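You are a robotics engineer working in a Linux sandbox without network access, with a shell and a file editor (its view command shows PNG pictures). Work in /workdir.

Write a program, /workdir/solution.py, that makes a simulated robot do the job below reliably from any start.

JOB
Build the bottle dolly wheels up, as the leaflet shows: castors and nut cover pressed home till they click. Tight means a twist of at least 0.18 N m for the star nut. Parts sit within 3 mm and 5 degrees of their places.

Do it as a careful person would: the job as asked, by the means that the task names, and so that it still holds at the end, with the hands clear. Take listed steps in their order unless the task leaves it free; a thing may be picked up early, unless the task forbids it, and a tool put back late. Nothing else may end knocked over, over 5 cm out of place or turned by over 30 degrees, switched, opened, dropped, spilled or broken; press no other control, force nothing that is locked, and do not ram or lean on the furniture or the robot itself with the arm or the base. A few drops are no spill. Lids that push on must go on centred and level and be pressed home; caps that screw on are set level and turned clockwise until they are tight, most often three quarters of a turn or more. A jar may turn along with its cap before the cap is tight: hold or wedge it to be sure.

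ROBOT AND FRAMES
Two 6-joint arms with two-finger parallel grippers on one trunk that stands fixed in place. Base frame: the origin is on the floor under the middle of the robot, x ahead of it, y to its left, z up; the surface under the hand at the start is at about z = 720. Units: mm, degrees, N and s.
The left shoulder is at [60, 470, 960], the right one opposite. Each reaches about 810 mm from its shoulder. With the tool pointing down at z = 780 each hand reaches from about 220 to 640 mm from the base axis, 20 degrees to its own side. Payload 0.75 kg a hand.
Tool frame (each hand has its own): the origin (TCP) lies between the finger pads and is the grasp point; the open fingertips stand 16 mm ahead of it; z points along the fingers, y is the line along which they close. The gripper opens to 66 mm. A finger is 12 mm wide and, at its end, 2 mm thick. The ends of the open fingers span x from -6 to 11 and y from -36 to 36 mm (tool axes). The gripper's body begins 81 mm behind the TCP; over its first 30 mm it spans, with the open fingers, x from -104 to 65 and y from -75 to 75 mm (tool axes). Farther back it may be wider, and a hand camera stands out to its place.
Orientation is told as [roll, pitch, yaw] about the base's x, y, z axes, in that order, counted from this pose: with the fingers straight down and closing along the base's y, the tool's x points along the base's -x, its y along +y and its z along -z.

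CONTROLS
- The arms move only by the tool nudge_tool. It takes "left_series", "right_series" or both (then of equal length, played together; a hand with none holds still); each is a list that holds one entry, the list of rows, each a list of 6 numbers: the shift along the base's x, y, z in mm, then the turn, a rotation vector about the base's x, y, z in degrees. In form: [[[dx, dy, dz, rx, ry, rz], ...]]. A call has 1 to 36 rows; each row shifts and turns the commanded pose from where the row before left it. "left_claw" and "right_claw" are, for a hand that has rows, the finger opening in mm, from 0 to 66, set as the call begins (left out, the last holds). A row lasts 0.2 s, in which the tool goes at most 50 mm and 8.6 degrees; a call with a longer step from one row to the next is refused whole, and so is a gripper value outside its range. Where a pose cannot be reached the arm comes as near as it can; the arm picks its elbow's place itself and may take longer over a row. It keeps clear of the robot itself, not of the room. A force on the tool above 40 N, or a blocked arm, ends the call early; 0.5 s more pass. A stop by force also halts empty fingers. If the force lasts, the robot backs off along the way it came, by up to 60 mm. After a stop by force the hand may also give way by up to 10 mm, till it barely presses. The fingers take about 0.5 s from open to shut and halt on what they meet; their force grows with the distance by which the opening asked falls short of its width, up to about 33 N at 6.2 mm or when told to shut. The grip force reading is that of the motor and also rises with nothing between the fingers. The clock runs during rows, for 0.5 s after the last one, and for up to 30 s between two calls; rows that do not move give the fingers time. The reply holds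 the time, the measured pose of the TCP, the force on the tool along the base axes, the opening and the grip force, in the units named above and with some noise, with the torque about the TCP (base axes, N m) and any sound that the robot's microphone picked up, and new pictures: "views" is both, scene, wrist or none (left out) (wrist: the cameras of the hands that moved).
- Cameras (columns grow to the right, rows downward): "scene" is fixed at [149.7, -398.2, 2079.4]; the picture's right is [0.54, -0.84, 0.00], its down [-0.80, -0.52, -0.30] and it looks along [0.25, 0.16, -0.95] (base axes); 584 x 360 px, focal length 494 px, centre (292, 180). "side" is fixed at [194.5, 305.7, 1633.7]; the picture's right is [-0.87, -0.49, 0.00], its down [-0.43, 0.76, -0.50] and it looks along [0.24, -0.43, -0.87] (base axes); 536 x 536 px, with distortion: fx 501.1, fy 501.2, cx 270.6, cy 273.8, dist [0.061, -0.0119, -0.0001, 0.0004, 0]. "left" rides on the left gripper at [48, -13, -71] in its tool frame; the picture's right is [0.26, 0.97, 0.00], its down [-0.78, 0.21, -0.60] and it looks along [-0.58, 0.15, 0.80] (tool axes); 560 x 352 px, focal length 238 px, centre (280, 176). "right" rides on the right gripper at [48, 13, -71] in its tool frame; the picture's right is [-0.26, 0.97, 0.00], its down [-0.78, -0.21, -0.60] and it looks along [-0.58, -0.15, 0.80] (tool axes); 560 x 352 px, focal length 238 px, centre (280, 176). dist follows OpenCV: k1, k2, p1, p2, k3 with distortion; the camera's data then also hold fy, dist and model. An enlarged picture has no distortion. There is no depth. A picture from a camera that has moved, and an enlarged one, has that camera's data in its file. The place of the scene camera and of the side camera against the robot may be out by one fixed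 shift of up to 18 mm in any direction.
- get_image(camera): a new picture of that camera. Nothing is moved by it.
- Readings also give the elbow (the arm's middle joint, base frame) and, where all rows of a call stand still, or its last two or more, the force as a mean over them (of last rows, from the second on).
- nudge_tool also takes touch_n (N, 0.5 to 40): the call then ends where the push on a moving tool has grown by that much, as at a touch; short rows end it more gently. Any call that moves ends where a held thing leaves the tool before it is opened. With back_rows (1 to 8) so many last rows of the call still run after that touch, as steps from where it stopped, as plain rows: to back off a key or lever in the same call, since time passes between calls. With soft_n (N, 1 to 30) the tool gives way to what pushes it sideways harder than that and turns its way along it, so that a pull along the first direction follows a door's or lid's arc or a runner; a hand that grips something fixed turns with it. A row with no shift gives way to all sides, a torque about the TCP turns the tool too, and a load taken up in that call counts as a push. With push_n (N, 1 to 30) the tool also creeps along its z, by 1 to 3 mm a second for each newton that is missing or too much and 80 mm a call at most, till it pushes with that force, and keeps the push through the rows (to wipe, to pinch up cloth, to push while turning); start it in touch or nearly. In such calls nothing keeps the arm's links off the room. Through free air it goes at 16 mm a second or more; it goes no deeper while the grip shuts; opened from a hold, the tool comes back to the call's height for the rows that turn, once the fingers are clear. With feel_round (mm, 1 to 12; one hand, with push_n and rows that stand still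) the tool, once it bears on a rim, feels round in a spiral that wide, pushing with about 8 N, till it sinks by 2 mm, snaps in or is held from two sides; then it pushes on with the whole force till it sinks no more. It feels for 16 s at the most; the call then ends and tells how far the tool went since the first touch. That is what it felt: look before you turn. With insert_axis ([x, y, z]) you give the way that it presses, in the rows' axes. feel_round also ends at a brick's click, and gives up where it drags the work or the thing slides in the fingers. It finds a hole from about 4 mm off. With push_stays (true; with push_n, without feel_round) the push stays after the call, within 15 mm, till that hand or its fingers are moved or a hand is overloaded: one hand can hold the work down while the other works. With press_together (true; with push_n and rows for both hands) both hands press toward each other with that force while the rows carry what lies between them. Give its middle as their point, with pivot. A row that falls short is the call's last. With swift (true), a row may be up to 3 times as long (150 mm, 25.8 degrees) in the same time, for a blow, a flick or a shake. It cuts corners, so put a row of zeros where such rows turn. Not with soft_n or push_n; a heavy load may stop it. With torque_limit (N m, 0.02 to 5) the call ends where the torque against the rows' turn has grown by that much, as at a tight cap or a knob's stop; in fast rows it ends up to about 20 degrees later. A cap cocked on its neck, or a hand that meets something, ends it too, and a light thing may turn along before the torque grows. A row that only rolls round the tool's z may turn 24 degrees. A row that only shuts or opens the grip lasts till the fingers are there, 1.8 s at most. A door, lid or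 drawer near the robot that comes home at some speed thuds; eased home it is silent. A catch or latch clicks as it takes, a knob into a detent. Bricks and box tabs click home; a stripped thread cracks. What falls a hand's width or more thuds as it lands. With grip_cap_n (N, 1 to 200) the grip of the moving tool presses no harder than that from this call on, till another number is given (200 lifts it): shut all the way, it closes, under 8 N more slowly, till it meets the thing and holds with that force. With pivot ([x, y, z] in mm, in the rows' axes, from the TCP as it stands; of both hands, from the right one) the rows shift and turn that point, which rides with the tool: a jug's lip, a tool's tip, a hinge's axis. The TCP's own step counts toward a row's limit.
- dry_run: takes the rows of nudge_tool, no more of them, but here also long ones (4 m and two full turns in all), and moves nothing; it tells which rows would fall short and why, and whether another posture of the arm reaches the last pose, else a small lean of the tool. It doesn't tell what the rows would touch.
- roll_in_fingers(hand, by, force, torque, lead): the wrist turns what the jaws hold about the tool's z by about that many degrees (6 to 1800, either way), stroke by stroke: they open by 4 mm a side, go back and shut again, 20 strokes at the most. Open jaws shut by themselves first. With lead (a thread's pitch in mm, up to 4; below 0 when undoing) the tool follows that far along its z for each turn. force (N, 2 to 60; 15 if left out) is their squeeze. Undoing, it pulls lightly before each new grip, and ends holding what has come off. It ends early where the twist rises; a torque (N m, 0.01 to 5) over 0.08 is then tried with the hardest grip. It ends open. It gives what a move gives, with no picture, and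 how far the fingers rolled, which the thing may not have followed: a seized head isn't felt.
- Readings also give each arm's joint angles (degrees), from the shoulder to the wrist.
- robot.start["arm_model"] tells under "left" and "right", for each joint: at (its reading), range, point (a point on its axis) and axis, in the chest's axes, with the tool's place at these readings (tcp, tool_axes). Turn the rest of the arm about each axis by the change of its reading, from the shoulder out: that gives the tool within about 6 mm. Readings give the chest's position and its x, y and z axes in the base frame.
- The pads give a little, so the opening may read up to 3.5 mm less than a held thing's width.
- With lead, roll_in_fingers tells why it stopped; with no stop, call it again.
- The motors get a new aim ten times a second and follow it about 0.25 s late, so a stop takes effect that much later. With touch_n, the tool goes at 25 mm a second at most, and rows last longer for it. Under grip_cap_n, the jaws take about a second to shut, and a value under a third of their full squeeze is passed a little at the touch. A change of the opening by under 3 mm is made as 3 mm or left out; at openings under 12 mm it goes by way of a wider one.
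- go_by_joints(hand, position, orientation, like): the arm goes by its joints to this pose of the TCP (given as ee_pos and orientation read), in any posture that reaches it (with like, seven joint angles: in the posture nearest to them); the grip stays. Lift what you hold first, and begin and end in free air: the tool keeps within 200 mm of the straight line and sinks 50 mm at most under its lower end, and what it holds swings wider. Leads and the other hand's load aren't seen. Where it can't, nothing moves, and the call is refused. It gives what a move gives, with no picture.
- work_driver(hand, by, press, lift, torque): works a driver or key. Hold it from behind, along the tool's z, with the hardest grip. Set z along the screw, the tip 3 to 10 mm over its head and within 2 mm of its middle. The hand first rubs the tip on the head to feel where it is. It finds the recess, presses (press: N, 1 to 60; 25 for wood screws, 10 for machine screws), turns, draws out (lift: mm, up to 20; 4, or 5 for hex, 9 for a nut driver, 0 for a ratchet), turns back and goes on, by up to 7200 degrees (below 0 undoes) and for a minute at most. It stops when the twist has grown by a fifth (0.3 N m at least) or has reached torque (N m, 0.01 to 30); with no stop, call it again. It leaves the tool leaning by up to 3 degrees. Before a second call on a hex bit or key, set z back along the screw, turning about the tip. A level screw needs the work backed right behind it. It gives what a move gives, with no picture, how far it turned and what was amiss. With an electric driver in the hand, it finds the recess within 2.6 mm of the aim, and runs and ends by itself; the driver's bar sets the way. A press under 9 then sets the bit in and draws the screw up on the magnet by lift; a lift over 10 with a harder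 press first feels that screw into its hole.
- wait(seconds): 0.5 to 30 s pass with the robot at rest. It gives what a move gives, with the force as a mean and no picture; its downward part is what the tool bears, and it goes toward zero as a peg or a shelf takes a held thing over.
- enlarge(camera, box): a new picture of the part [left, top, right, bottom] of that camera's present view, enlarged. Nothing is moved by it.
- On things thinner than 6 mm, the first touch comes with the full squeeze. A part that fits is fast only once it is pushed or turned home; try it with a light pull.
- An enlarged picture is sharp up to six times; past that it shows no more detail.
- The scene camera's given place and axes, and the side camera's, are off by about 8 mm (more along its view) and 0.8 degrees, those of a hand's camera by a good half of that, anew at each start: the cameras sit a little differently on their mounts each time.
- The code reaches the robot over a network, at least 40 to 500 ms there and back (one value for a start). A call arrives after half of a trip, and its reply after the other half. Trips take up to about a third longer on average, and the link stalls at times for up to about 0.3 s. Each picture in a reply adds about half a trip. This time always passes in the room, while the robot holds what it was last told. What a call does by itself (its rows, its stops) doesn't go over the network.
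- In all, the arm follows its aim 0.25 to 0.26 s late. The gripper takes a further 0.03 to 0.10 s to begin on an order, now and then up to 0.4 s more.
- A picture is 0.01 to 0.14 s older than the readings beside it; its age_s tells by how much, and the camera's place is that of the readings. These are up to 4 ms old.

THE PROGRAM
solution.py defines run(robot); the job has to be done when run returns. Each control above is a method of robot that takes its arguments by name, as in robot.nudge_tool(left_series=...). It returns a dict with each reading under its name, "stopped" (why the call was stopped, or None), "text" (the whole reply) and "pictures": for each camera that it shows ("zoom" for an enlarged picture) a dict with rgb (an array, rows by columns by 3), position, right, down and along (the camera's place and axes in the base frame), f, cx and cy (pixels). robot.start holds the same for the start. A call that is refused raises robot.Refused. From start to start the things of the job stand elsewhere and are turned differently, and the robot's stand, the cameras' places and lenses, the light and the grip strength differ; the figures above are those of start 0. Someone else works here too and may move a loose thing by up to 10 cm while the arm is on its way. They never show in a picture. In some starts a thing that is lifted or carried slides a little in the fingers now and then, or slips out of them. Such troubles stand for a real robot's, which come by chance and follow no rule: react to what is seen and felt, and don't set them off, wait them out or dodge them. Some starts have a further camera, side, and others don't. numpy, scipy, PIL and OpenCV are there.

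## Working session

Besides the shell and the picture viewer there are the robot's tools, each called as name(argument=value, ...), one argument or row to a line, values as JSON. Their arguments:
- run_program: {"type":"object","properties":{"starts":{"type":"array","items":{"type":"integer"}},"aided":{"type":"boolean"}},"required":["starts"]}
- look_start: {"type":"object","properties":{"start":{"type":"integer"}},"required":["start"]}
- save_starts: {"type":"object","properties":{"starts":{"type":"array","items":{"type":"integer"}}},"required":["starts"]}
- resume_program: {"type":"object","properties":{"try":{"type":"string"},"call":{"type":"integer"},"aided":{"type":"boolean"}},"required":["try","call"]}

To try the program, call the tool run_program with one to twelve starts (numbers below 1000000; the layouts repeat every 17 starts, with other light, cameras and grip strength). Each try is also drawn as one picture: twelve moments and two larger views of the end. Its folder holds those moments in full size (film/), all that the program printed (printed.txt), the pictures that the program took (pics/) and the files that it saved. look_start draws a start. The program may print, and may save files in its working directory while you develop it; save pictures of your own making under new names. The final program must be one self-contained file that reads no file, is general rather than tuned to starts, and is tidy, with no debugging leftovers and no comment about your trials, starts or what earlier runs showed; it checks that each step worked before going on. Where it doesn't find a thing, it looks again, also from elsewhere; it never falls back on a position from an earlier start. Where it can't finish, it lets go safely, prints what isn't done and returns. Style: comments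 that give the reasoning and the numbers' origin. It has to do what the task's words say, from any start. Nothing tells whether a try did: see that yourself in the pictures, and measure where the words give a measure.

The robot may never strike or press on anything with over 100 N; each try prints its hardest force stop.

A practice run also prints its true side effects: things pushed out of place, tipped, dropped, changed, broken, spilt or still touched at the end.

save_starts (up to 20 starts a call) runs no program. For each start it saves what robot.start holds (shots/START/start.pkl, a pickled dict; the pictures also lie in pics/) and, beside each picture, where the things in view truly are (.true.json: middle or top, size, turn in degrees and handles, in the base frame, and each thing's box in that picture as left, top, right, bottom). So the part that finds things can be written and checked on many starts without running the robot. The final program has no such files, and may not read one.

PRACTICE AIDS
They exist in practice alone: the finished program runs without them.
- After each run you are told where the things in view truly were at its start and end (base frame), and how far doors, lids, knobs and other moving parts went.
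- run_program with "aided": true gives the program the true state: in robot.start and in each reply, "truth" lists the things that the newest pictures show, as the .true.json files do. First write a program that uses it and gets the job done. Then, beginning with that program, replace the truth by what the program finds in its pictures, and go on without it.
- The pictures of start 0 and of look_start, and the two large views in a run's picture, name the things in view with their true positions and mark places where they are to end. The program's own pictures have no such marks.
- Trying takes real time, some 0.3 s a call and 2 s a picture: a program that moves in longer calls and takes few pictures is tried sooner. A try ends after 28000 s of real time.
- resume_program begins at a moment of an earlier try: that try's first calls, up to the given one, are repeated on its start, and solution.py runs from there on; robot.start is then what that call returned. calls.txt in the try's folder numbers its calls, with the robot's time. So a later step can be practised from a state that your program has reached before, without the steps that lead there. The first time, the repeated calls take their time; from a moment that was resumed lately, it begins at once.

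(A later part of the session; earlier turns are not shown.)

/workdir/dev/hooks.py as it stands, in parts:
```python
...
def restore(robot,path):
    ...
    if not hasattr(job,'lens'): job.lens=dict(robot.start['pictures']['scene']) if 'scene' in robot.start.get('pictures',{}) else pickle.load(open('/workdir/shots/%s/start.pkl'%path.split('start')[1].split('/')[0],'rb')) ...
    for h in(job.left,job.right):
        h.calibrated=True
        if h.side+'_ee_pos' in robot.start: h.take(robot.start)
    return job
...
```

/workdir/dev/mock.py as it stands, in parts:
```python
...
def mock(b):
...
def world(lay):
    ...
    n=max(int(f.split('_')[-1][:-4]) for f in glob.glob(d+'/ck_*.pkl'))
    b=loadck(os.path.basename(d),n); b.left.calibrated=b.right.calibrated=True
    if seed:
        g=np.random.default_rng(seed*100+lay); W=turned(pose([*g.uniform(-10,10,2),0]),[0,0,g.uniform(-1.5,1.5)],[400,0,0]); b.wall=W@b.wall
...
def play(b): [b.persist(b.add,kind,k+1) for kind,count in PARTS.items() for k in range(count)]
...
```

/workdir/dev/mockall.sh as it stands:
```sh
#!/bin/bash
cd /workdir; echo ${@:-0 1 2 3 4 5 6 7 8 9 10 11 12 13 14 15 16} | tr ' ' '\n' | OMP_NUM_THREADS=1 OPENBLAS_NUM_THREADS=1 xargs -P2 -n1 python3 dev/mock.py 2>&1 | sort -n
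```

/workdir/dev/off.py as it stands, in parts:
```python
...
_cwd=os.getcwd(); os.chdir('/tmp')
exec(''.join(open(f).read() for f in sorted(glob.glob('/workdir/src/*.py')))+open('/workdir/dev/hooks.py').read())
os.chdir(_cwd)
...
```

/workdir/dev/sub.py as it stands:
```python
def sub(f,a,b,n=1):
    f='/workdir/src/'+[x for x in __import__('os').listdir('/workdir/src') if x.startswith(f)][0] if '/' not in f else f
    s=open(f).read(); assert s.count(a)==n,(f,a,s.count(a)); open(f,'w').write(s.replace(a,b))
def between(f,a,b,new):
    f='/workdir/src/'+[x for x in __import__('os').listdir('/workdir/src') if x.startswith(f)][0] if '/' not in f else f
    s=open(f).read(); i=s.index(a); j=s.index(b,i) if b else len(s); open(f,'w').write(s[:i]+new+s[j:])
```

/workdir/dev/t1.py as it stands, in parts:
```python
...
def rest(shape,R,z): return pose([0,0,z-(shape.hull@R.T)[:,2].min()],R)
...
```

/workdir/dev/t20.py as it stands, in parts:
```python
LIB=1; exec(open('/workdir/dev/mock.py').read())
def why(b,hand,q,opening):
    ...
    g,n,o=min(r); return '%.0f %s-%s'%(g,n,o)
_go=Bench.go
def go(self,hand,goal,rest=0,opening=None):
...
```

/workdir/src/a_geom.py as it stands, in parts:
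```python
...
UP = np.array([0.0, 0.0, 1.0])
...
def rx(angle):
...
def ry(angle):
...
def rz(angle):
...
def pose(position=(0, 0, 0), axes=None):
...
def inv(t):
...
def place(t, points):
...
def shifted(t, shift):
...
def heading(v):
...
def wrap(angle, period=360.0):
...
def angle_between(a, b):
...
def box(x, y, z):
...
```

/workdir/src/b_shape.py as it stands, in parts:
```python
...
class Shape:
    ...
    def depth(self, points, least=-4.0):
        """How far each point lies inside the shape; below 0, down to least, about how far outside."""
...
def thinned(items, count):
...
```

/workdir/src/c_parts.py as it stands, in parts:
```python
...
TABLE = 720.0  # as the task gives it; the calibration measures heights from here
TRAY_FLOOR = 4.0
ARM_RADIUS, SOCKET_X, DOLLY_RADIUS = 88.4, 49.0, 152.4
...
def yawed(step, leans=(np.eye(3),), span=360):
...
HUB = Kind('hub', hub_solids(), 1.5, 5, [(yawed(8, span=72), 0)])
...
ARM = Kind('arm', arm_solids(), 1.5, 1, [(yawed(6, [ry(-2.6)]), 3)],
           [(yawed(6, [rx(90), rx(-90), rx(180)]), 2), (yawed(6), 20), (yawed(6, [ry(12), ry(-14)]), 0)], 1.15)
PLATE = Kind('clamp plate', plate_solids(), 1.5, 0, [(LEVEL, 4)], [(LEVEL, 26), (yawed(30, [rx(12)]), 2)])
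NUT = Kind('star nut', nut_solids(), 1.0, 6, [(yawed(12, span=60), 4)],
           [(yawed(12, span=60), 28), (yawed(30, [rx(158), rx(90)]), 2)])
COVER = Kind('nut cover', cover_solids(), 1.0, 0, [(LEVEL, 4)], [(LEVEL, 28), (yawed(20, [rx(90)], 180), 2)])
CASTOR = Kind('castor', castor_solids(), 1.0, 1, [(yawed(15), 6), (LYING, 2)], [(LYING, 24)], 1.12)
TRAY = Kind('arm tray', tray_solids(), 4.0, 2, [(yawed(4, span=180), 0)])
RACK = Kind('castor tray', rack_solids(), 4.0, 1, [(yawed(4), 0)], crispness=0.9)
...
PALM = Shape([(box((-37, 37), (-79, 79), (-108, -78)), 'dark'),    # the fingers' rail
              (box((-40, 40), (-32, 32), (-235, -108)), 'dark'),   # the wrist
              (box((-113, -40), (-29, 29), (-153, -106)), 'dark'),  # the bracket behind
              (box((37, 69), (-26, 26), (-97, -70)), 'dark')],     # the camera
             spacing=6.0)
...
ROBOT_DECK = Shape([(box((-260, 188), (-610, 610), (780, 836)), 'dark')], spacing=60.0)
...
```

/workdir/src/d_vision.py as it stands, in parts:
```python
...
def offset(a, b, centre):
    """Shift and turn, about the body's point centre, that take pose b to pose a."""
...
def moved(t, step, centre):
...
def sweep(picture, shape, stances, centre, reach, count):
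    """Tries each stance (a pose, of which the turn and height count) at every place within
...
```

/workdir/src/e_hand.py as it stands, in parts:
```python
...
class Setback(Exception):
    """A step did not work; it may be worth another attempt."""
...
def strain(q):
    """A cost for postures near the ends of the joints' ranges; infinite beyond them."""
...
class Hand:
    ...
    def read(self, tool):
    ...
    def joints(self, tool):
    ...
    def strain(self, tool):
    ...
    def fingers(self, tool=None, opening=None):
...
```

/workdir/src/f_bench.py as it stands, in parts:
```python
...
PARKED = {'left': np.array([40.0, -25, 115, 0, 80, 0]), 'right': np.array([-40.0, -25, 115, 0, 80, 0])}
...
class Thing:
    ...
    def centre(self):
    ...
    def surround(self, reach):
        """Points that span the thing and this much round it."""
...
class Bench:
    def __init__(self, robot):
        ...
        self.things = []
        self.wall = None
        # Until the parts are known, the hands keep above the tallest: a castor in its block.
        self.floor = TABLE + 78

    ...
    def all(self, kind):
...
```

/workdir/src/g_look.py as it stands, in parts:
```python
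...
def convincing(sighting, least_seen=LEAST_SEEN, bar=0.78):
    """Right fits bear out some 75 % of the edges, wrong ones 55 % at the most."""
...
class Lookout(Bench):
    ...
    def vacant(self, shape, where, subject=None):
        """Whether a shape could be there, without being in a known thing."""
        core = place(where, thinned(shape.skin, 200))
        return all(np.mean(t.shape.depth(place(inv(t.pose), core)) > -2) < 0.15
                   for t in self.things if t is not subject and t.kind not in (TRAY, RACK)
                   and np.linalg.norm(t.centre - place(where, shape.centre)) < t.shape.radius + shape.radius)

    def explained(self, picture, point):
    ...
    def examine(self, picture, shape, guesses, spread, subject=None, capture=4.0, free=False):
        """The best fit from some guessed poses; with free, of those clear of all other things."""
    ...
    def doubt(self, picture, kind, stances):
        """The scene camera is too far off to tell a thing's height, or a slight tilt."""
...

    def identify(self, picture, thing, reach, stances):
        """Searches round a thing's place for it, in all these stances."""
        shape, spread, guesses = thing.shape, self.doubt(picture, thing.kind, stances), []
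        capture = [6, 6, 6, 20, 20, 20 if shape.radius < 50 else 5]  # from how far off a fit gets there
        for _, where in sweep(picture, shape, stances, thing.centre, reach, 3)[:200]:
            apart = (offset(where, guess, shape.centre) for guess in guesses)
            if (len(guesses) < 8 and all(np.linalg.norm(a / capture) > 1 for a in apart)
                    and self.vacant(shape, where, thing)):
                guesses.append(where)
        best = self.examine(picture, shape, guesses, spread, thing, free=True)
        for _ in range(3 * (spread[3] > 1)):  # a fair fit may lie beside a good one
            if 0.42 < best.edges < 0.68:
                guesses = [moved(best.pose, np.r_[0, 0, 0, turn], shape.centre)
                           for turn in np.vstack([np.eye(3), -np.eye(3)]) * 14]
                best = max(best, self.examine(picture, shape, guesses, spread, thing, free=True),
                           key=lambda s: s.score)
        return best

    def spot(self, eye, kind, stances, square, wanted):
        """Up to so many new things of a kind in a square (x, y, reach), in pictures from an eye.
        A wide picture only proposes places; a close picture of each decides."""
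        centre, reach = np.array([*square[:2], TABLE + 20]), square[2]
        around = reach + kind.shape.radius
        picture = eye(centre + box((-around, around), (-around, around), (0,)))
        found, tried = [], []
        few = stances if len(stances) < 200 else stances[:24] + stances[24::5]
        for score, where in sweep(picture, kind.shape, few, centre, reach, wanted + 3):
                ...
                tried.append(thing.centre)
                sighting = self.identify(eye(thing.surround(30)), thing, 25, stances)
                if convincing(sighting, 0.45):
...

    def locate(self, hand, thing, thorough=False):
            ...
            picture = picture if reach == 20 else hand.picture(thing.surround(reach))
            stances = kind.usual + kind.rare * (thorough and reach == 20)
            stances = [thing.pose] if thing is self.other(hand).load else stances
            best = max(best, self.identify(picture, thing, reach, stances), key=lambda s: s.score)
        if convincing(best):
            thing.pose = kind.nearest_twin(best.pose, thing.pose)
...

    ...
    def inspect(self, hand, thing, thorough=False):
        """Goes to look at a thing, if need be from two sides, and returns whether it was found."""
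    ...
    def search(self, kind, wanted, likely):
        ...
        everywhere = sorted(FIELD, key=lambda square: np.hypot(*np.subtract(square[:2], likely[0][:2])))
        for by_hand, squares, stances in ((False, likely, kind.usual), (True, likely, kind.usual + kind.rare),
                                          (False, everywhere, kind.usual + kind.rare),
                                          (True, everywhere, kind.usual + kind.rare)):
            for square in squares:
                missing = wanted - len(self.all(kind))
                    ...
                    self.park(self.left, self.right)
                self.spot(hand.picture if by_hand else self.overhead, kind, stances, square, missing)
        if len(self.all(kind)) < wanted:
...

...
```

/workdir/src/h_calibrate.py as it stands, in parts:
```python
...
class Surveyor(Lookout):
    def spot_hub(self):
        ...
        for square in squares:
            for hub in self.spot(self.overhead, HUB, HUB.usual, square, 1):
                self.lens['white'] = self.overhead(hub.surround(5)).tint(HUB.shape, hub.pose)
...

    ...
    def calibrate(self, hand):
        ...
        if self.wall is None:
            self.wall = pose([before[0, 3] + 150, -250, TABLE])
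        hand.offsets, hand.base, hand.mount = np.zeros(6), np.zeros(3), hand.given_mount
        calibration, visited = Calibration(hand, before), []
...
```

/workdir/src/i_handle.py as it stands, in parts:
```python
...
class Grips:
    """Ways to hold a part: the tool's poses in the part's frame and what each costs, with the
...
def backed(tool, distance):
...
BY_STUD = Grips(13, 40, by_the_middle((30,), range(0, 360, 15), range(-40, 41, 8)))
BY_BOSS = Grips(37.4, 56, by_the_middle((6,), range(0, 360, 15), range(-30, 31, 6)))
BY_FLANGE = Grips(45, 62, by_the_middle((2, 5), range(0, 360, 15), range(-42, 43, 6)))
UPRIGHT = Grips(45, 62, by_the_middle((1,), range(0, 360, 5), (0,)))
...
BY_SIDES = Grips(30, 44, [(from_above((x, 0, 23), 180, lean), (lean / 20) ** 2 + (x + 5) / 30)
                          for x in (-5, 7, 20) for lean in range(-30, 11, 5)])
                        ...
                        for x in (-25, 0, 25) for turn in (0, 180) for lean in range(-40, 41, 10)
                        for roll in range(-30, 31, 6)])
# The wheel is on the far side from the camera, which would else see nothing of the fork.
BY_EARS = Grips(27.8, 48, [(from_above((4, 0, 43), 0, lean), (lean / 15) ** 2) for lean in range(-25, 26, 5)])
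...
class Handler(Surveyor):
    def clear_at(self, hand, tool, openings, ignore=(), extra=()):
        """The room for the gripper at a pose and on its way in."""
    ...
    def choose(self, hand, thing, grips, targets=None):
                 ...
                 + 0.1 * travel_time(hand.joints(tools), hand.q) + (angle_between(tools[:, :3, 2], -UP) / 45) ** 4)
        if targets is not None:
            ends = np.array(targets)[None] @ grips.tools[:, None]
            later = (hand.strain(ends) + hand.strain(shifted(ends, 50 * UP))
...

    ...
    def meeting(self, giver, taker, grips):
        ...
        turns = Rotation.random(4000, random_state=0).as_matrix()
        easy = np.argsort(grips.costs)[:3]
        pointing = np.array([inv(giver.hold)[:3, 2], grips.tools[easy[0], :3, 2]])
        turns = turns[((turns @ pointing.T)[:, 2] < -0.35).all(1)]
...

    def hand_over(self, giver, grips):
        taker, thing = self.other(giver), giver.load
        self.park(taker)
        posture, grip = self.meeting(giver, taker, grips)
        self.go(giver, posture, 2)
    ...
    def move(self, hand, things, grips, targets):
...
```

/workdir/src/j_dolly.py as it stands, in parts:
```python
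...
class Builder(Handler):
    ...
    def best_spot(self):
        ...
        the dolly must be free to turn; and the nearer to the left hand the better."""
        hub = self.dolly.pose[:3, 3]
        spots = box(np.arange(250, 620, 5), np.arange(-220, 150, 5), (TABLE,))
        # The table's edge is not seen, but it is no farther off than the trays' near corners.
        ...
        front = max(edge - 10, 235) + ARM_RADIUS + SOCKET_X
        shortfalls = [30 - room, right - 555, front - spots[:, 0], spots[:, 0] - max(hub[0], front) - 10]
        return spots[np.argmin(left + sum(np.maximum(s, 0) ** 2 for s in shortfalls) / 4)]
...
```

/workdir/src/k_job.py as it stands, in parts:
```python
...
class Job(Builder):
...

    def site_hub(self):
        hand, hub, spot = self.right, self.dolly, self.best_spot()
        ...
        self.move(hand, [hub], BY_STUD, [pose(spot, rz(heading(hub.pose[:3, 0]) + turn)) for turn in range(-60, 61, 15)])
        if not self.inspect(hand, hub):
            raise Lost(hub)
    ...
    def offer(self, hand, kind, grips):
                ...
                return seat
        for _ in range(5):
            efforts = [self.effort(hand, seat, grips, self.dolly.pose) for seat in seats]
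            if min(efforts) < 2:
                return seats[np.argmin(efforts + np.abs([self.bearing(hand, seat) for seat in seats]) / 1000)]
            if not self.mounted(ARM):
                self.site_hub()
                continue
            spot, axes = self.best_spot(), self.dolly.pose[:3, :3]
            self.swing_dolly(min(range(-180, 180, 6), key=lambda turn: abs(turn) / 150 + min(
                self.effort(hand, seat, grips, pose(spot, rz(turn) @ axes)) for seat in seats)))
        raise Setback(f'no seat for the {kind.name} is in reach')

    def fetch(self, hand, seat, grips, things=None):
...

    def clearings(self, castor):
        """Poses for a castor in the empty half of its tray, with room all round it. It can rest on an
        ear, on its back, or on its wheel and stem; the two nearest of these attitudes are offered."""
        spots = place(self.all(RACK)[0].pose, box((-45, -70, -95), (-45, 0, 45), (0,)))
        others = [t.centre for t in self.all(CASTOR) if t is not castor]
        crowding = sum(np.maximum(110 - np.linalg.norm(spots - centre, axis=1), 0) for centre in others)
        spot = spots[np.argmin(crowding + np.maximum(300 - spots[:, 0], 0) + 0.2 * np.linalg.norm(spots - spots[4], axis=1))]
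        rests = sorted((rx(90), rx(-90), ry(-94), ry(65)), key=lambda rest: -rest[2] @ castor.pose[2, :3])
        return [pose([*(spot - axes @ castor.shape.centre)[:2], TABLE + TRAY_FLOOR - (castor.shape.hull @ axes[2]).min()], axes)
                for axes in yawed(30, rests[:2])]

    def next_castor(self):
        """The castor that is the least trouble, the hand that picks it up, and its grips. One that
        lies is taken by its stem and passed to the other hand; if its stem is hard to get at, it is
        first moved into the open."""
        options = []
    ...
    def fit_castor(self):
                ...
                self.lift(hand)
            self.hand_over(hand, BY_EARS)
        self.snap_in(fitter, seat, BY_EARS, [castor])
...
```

```bash
cd /workdir && python3 - <<'EOF'
exec(open('/workdir/dev/sub.py').read())
sub('i_',"""        if targets is not None:
            ends = np.array(targets)[None]""","""        # A quick test against the table and the robot's deck spares most of the full ones.
        body = np.vstack([place(at, thinned(shape.skin, 150)) for shape, at in hand.fingers(pose(), grips.opening) + [(PALM, pose())]])
        points = body @ np.swapaxes(tools[:, :3, :3], 1, 2) + tools[:, None, :3, 3]
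        inside = (points > ROBOT_DECK.hull.min(0)) & (points < ROBOT_DECK.hull.max(0))
        costs[(inside.all(2) | (points[..., 2] < TABLE)).any(1)] = np.inf
        if targets is not None:
            ends = np.array(targets)[None]""")
sub('i_',"for roll in range(-30, 31, 6)])","for roll in range(-36, 37, 6)])")
sub('i_',"range(0, 360, 15), range(-42, 43, 6)))","range(0, 360, 15), range(-48, 49, 6)))")
sub('i_',"    def hand_over(self, giver, grips):\n        taker, thing = self.other(giver), giver.load\n","""    def hand_over(self, giver, grips, target):
        \"\"\"Passes the load to the other hand, by one of the grips with which that gets to the target.\"\"\"
        taker, thing, ends = self.other(giver), giver.load, target @ grips.tools
        grips = Grips(grips.girth, grips.opening,
                      zip(grips.tools, grips.costs + 2 * (taker.strain(ends) + taker.strain(shifted(ends, 50 * UP)))))
""")
sub('i_',"        easy = np.argsort(grips.costs)[:3]\n","        easy = np.argsort(grips.costs)[:3]\n")
sub('i_',"""        taker, thing, ends = self.other(giver), giver.load, target @ grips.tools
        grips = Grips(grips.girth, grips.opening,
                      zip(grips.tools, grips.costs + 2 * (taker.strain(ends) + taker.strain(shifted(ends, 50 * UP)))))
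""","""        taker, thing, ends = self.other(giver), giver.load, target @ grips.tools
        later = 2 * (taker.strain(ends) + taker.strain(shifted(ends, 50 * UP)))
""")
sub('i_',"self.meeting(giver, taker, grips)","self.meeting(giver, taker, Grips(grips.girth, grips.opening, zip(grips.tools, grips.costs + later)))")
sub('k_',"self.hand_over(hand, BY_EARS)","self.hand_over(hand, BY_EARS, self.target(seat))")
between('k_',"    def clearings(","    def next_castor(","""    def clearings(self, castor):
        \"\"\"Poses for a castor in the open: on the block or in the other half of its tray, whichever is
        handier. It can rest on an ear, on its back, or on its wheel and stem; the two nearest of these
        attitudes are offered.\"\"\"
        spots = np.vstack([box((-50, -75, -100), (-45, 0, 45), (TRAY_FLOOR,)), box((72,), (-45, 0, 45), (24,))])
        costs, spots = np.abs(spots[:, 1]) / 5, place(self.all(RACK)[0].pose, spots)
        costs += np.abs(spots[:, 0] - 390) / 2
        for other in self.all(CASTOR):
            costs += (other is not castor) * 3 * np.maximum(95 - np.linalg.norm(spots - other.centre, axis=1), 0)
        spot = spots[np.argmin(costs)]
        rests = sorted((rx(90), rx(-90), ry(-94), ry(65)), key=lambda rest: -rest[2] @ castor.pose[2, :3])
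        return [pose(spot - [*(axes @ castor.shape.centre)[:2], (castor.shape.hull @ axes[2]).min()], axes)
                for axes in yawed(30, rests[:2])]

""")
EOF
time dev/mockall.sh 12 112 212 312 115 215 210 310 206 202 201 216
```

```text
12 106 calls 4s: a1 a2 a3 a4 !left nogrip arm BN move left a5 P !right nogrip star nut FAIL NoGrip('the right hand finds no grip on the star nut') _persist1>screw_nut>fetch>grasp
112 116 calls 5s: a1 a2 sw a3 a4 !left nogrip arm BN move left a5 P !right nogrip star nut FAIL NoGrip('the right hand finds no grip on the star nut') _persist1>screw_nut>fetch>grasp
115 326 calls 24s: a1 sw a2 sw a3 sw !left nogrip arm BN move left a4 sw !left nogrip arm BN move left a5 P N C c1 c2 c3 sw c4 sw HO c5 
201 276 calls 24s: a1 a2 a3 a4 a5 P N C c1 c2 sw c3 HO c4 move right sw HO c5 
202 289 calls 36s: a1 a2 a3 a4 !left nogrip arm BN move left a5 P N C c1 c2 sw c3 HO c4 move right sw HO c5 
206 290 calls 26s: a1 a2 sw a3 a4 !left nogrip arm BN move left a5 P N C c1 c2 c3 HO c4 move right sw HO c5 
210 359 calls 27s: a1 sw a2 sw a3 sw !left nogrip arm BN move left a4 sw !left nogrip arm BN move left a5 P N C c1 c2 sw HO c3 sw HO c4 sw HO c5 
212 116 calls 5s: a1 a2 sw a3 a4 !left nogrip arm BN move left a5 P !right nogrip star nut FAIL NoGrip('the right hand finds no grip on the star nut') _persist1>screw_nut>fetch>grasp
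215 220 calls 8s: a1 sw a2 sw a3 sw sw sw sw sw SETBACK no seat for the ais in reach sw sw sw sw sw SETBACK no seat for the ais in reach sw sw sw sw sw SETBACK no seat for the ais in reach FAIL Setback('no seat for the arm is in reach') _persist1>lay_arm>offer
216 279 calls 24s: a1 a2 a3 a4 !left nogrip arm BN move left a5 P N C c1 c2 c3 HO c4 move right sw HO c5 
310 361 calls 28s: a1 sw a2 sw a3 sw !left nogrip arm BN move left a4 sw !left nogrip arm BN move left a5 P N C c1 c2 sw HO c3 sw HO c4 sw HO c5 
312 106 calls 4s: a1 a2 a3 a4 !left nogrip arm BN move left a5 P !right nogrip star nut FAIL NoGrip('the right hand finds no grip on the star nut') _persist1>screw_nut>fetch>grasp
real	2m3.368s
user	3m42.422s
sys	0m1.886s
```

```bash
cd /workdir && cat > dev/t21.py <<'EOF'
s=open('/workdir/dev/t20.py').read(); exec(s[:s.index('_go=Bench.go')])
b,m=world(12); h=b.right; nut,=b.all(NUT); b.things.remove(b.all(PLATE)[0]); b.left.q=PARKED['left']
print(nut.centre,b.all(RACK)[0].pose[:3,3],b.all(COVER)[0].centre)
G=BY_FLANGE; tools=nut.pose@G.tools; st=h.strain(tools)+h.strain(backed(tools,55)); print(np.isfinite(st).sum(),len(st))
rows=[]
for k in np.flatnonzero(np.isfinite(st)):
    r=b.clear_at(h,tools[k],[G.opening]); rows.append((r,k))
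for r,k in sorted(rows)[::-1][:12]:
    q=h.joints(tools[k]); print('%.1f'%r,'lean %.0f'%angle_between(tools[k][:3,2],-UP),q.round(),why(b,h,q,G.opening),'st %.1f'%st[k])
b,m=world(215)
try: play(b)
except Setback: pass
print(b.dolly.pose[:3,3],b.best_spot(),[(round(b.bearing(b.left,s)),b.effort(b.left,s,BY_SIDES,b.dolly.pose)) for s in b.free(ARM)])
s=b.free(ARM)[0]
for t in range(-12,13,6):
    f=pose(b.best_spot(),rz(t-b.bearing(b.left,s))@b.dolly.pose[:3,:3]); print(t,b.effort(b.left,s,BY_SIDES,f))
EOF
python3 dev/t21.py
```

```text
[ 199.76 -451.93  719.79] [ 308.93 -389.09  720.03] [ 275.38 -425.95  728.99]
0 816
[ 500.   -150.    719.67] [ 500. -150.  720.] [(76, np.float64(inf)), (4, np.float64(2.2436418141455667))]
-12 2.486748355116971
-6 2.256855519400071
0 2.206077506339058
6 2.279489154539535
12 2.5240794725514637
```

```bash
cd /workdir && grep -E "nut" runs/040_start46/dev.log | cut -c1-130; cat > dev/t21.py <<'EOF'
s=open('/workdir/dev/t20.py').read(); exec(s[:s.index('_go=Bench.go')])
b,m=world(215)
_bs=Builder.best_spot
def bs(self):
    r=_bs(self); 
    room=[(round(cKDTree(place(t.pose,t.shape.skin)[:,:2]).query(r[:2])[0]-DOLLY_RADIUS),t.kind.name) for t in self.things if t is not self.dolly]
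    print(self.dolly.pose[:2,3],r,sorted(room)[:3]); return r
Builder.best_spot=bs
try: b.persist(b.add,ARM,1); b.persist(b.add,ARM,2)
except Setback: pass
EOF
python3 dev/t21.py; python3 dev/fits.py 040_start46 "'_nut'" 3
```

```text
[36 62] > search star nut
[38 62] fit#16 nut e0.39 w0.36 c0.68 s0.67 [ 448.7 -313.3  734.5] yaw 12.9 tilt 0.0 px/mm 2.1
[38 62] IDENT nut d291 e0.39 w0.36 c0.68 s0.67 [ 448.72 -313.34  734.51] tilt 0 False
[41 68] fit#17 nut e0.84 w0.79 c0.98 s0.83 [ 199.8 -451.9  719.8] yaw 158.9 tilt 178.2 px/mm 2.3
[41 68] IDENT nut d6 e0.84 w0.79 c0.98 s0.83 [ 199.76 -451.93  719.79] tilt 178 True
[41 68] > search nut cover
[ 427.83 -152.09] [ 440. -155.  720.] [(-119, 'arm'), (14, 'castor tray'), (15, 'arm tray')]
[ 440.01 -154.99] [ 450. -155.  720.] [(15, 'castor tray'), (18, 'arm tray'), (28, 'clamp plate')]
[ 440.01 -154.99] [ 450. -155.  720.] [(15, 'castor tray'), (18, 'arm tray'), (28, 'clamp plate')]
[ 440.01 -154.99] [ 450. -155.  720.] [(15, 'castor tray'), (18, 'arm tray'), (28, 'clamp plate')]
[ 440.01 -154.99] [ 450. -155.  720.] [(15, 'castor tray'), (18, 'arm tray'), (28, 'clamp plate')]
[ 450.   -155.01] [ 460. -155.  720.] [(-120, 'arm'), (16, 'castor tray'), (20, 'arm tray')]
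/workdir/runs/040_start46 2
```

View /workdir/view/a.png

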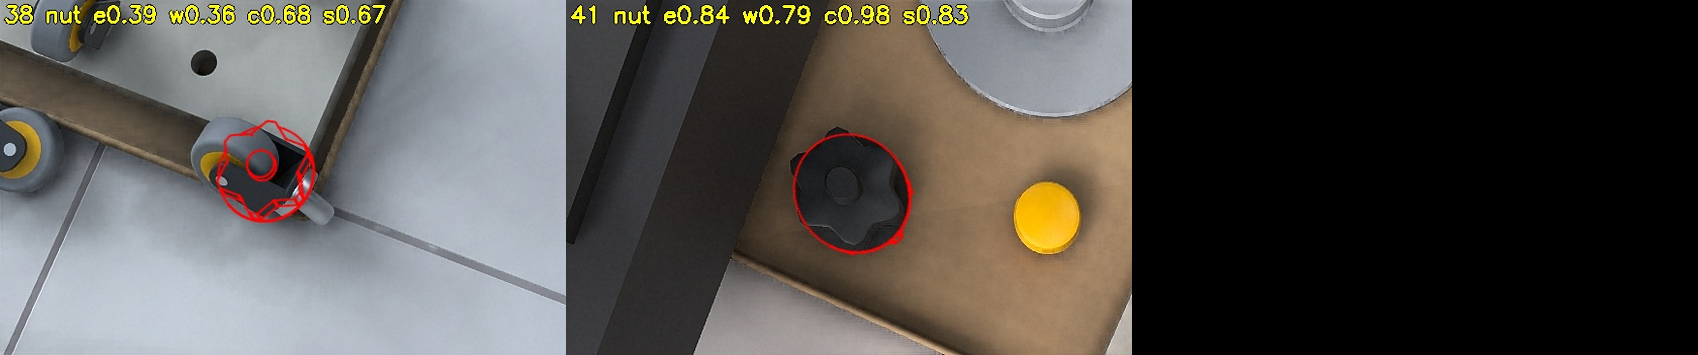

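```bash
cd /workdir && python3 - <<'EOF'
exec(open('/workdir/dev/sub.py').read())
between('g_',"    def identify(","    def spot(","""    def identify(self, picture, thing, reach, stances):
        \"\"\"Searches round a thing's place for it, in all these stances.\"\"\"
        shape, spread, guesses = thing.shape, self.doubt(picture, thing.kind, stances), []
        capture = [6, 6, 6, 20, 20, 20 if shape.radius < 50 else 5]  # from how far off a fit gets there
        for _, where in sweep(picture, shape, stances, thing.centre, reach, 3)[:200]:
            apart = (offset(where, guess, shape.centre) for guess in guesses)
            if (len(guesses) < 8 and all(np.linalg.norm(a / capture) > 1 for a in apart)
                    and self.vacant(shape, where, thing)):
                guesses.append(where)
        best = self.examine(picture, shape, guesses, spread, thing, free=True)
        for _ in range(3 * (spread[3] > 1)):  # a fair fit may lie beside a good one
            if 0.42 < best.edges < 0.68:
                guesses = [moved(best.pose, np.r_[0, 0, 0, turn], shape.centre)
                           for turn in np.vstack([np.eye(3), -np.eye(3)]) * 14]
                best = max(best, self.examine(picture, shape, guesses, spread, thing, free=True),
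                           key=lambda s: s.score)
        return best

    def recognise(self, picture, thing, reach, rare):
        \"\"\"Rare stances come last, as some have so few edges that they fit too easily.\"\"\"
        best = self.identify(picture, thing, reach, thing.kind.usual)
        if rare and thing.kind.rare and not convincing(best):
            best = max(best, self.identify(picture, thing, reach, thing.kind.rare), key=lambda s: s.score)
        return best

""")
sub('g_',"    def spot(self, eye, kind, stances, square, wanted):","    def spot(self, eye, kind, square, wanted, rare=False):")
sub('g_',"        found, tried = [], []\n","        found, tried, stances = [], [], kind.usual + kind.rare * rare\n")
sub('g_',"self.identify(eye(thing.surround(30)), thing, 25, stances)","self.recognise(eye(thing.surround(30)), thing, 25, rare)")
sub('g_',"""            stances = kind.usual + kind.rare * (thorough and reach == 20)
            stances = [thing.pose] if thing is self.other(hand).load else stances
            best = max(best, self.identify(picture, thing, reach, stances), key=lambda s: s.score)
""","""            found = (self.identify(picture, thing, reach, [thing.pose]) if thing is self.other(hand).load
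                     else self.recognise(picture, thing, reach, thorough and reach == 20))
            best = max(best, found, key=lambda s: s.score)
""")
sub('g_',"""        for by_hand, squares, stances in ((False, likely, kind.usual), (True, likely, kind.usual + kind.rare),
                                          (False, everywhere, kind.usual + kind.rare),
                                          (True, everywhere, kind.usual + kind.rare)):
""","""        for squares, by_hand in itertools.product((likely, everywhere), (False, True)):
""")
sub('g_',"kind, stances, square, missing)","kind, square, missing, by_hand or squares is everywhere)")
sub('h_',"self.spot(self.overhead, HUB, HUB.usual, square, 1)","self.spot(self.overhead, HUB, square, 1)")
sub('g_',"""        \"\"\"Whether a shape could be there, without being in a known thing.\"\"\"
        core = place(where, thinned(shape.skin, 200))
        return all(np.mean(t.shape.depth(place(inv(t.pose), core)) > -2) < 0.15
                   for t in self.things if t is not subject and t.kind not in (TRAY, RACK)
                   and np.linalg.norm(t.centre - place(where, shape.centre)) < t.shape.radius + shape.radius)
""","""        \"\"\"Whether a shape could be there, without being in the table or in a known thing.\"\"\"
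        core = place(where, thinned(shape.skin, 200))
        near = [t for t in self.things if t is not subject and t.kind not in (TRAY, RACK)
                and np.linalg.norm(t.centre - place(where, shape.centre)) < t.shape.radius + shape.radius]
        return (core[:, 2].min() > TABLE - 8
                and all(np.mean(t.shape.depth(place(inv(t.pose), core)) > -2) < 0.15 for t in near))
""")
sub('j_',"shortfalls = [30 - room, right - 555, front - spots[:, 0], spots[:, 0] - max(hub[0], front) - 10]",
 "shortfalls = [22 - room, right - 555, front - spots[:, 0], spots[:, 0] - max(self.first_x, front) - 15]")
sub('j_',"        hub = self.dolly.pose[:3, 3]\n","")
sub('j_',"""        the dolly must be free to turn; and the nearer to the left hand the better.\"\"\"""","""        the dolly must be free to turn; and the nearer to the left hand the better. Other people's
        things may lie beyond the place where the hub was found.\"\"\"""")
sub('h_',"            self.wall = pose([before[0, 3] + 150, -250, TABLE])\n","            self.first_x, self.wall = before[0, 3], pose([before[0, 3] + 150, -250, TABLE])\n")
sub('f_',"        self.wall = None\n","        self.wall, self.first_x = None, None  # the leaflet's pose, and how far off the hub was found\n")
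between('k_',"        for _ in range(5):\n            efforts","        raise Setback(f'no seat for","""        for _ in range(5):
            efforts = [self.effort(hand, seat, grips, self.dolly.pose) for seat in seats]
            spot, axes = self.best_spot(), self.dolly.pose[:3, :3]
            least, turn = min((abs(turn) / 150 + self.effort(hand, seat, grips, pose(spot, rz(turn) @ axes)), turn)
                              for turn in range(-180, 180, 6) for seat in seats)
            if min(efforts) < max(2, least + 0.5):
                return seats[np.argmin(efforts + np.abs([self.bearing(hand, seat) for seat in seats]) / 1000)]
            if self.mounted(ARM):
                self.swing_dolly(turn)
            else:
                self.site_hub(turn)
""")
between('k_',"    def site_hub(","        if not self.inspect(hand, hub):","""    def site_hub(self, turn=None):
        \"\"\"Moves the bare hub to the best spot, with this turn or with any.\"\"\"
        hand, hub, spot = self.right, self.dolly, self.best_spot()
        if turn is None and not hand.load and np.linalg.norm(spot - hub.pose[:3, 3]) < 12:
            return
        turns = range(-60, 61, 15) if turn is None else wrap(turn, 72) + np.array([0, -72, 72])
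        self.move(hand, [hub], BY_STUD, [pose(spot, rz(heading(hub.pose[:3, 0]) + t)) for t in turns])
""")
sub('/workdir/dev/hooks.py',"    for h in(job.left,job.right):\n        h.calibrated=True\n","    job.__dict__.setdefault('first_x',job.dolly.pose[0,3])\n    for h in(job.left,job.right):\n        h.calibrated=True\n")
sub('/workdir/dev/mock.py',"b.left.calibrated=b.right.calibrated=True\n","""b.left.calibrated=b.right.calibrated=True; b.first_x=b.dolly.source[0,3]
    for t in b.all(NUT): t.pose=pose([*t.centre[:2]-[4*(t.tilt>90),0],724])
""")
EOF
time dev/mockall.sh 12 112 212 312 15 115 215 315 10 110
```

```text
10 359 calls 27s: a1 sw a2 sw a3 sw !left nogrip arm BN move left a4 sw !left nogrip arm BN move left a5 P N C c1 c2 sw HO c3 sw HO c4 sw HO c5 
12 106 calls 5s: a1 a2 a3 a4 !left nogrip arm BN move left a5 P !right nogrip star nut FAIL NoGrip('the right hand finds no grip on the star nut') _persist1>screw_nut>fetch>grasp
15 305 calls 24s: a1 sw a2 sw a3 sw a4 sw !left nogrip arm BN move left a5 P N C c1 c2 c3 c4 sw HO c5 
110 358 calls 28s: a1 sw a2 sw a3 sw !left nogrip arm BN move left a4 sw !left nogrip arm BN move left a5 P N C c1 c2 sw HO c3 sw HO c4 sw HO c5 
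112 116 calls 6s: a1 a2 sw a3 a4 !left nogrip arm BN move left a5 P !right nogrip star nut FAIL NoGrip('the right hand finds no grip on the star nut') _persist1>screw_nut>fetch>grasp
115 304 calls 23s: a1 sw a2 sw a3 sw a4 sw !left nogrip arm BN move left a5 P N C c1 c2 c3 c4 sw HO c5 
212 116 calls 6s: a1 a2 sw a3 a4 !left nogrip arm BN move left a5 P !right nogrip star nut FAIL NoGrip('the right hand finds no grip on the star nut') _persist1>screw_nut>fetch>grasp
215 304 calls 22s: a1 sw a2 sw a3 sw a4 sw !left nogrip arm BN move left a5 P N C c1 c2 c3 c4 sw HO c5 
312 106 calls 5s: a1 a2 a3 a4 !left nogrip arm BN move left a5 P !right nogrip star nut FAIL NoGrip('the right hand finds no grip on the star nut') _persist1>screw_nut>fetch>grasp
315 290 calls 21s: a1 a2 sw a3 sw a4 sw !left nogrip arm BN move left a5 P N C c1 c2 c3 c4 sw HO c5 
real	1m28.690s
user	2m53.279s
sys	0m1.432s
```

```bash
cd /workdir && ls && wc -l src/*.py dev/*.py
```

```text
cams.pkl
dev
pics
runs
shots
solution.py
src
start0
view
   122 src/a_geom.py
   141 src/b_shape.py
   137 src/c_parts.py
   266 src/d_vision.py
   268 src/e_hand.py
   113 src/f_bench.py
   216 src/g_look.py
   117 src/h_calibrate.py
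   242 src/i_handle.py
   218 src/j_dolly.py
   355 src/k_job.py
    29 dev/base0.py
     4 dev/build.py
    63 dev/ex1.py
   117 dev/fit0.py
     8 dev/fits.py
   136 dev/hooks.py
    41 dev/kin0.py
     9 dev/logmont.py
    22 dev/m1.py
     6 dev/m10.py
    19 dev/m11.py
    14 dev/m2.py
     8 dev/m3.py
    30 dev/m4.py
    18 dev/m5.py
    13 dev/m6.py
    13 dev/m7.py
    15 dev/m8.py
    15 dev/m9.py
    79 dev/mock.py
    14 dev/mont.py
    31 dev/off.py
    20 dev/plan.py
     6 dev/sub.py
    18 dev/t1.py
     8 dev/t10.py
     8 dev/t11.py
     9 dev/t12.py
    56 dev/t13.py
    11 dev/t14.py
    10 dev/t15.py
    11 dev/t16.py
    18 dev/t17.py
    26 dev/t18.py
    11 dev/t19.py
    11 dev/t2.py
    23 dev/t20.py
    10 dev/t21.py
    29 dev/t3.py
     8 dev/t4.py
    16 dev/t5.py
    28 dev/t6.py
     9 dev/t7.py
    32 dev/t9.py
    46 dev/v0.py
  3323 total
```

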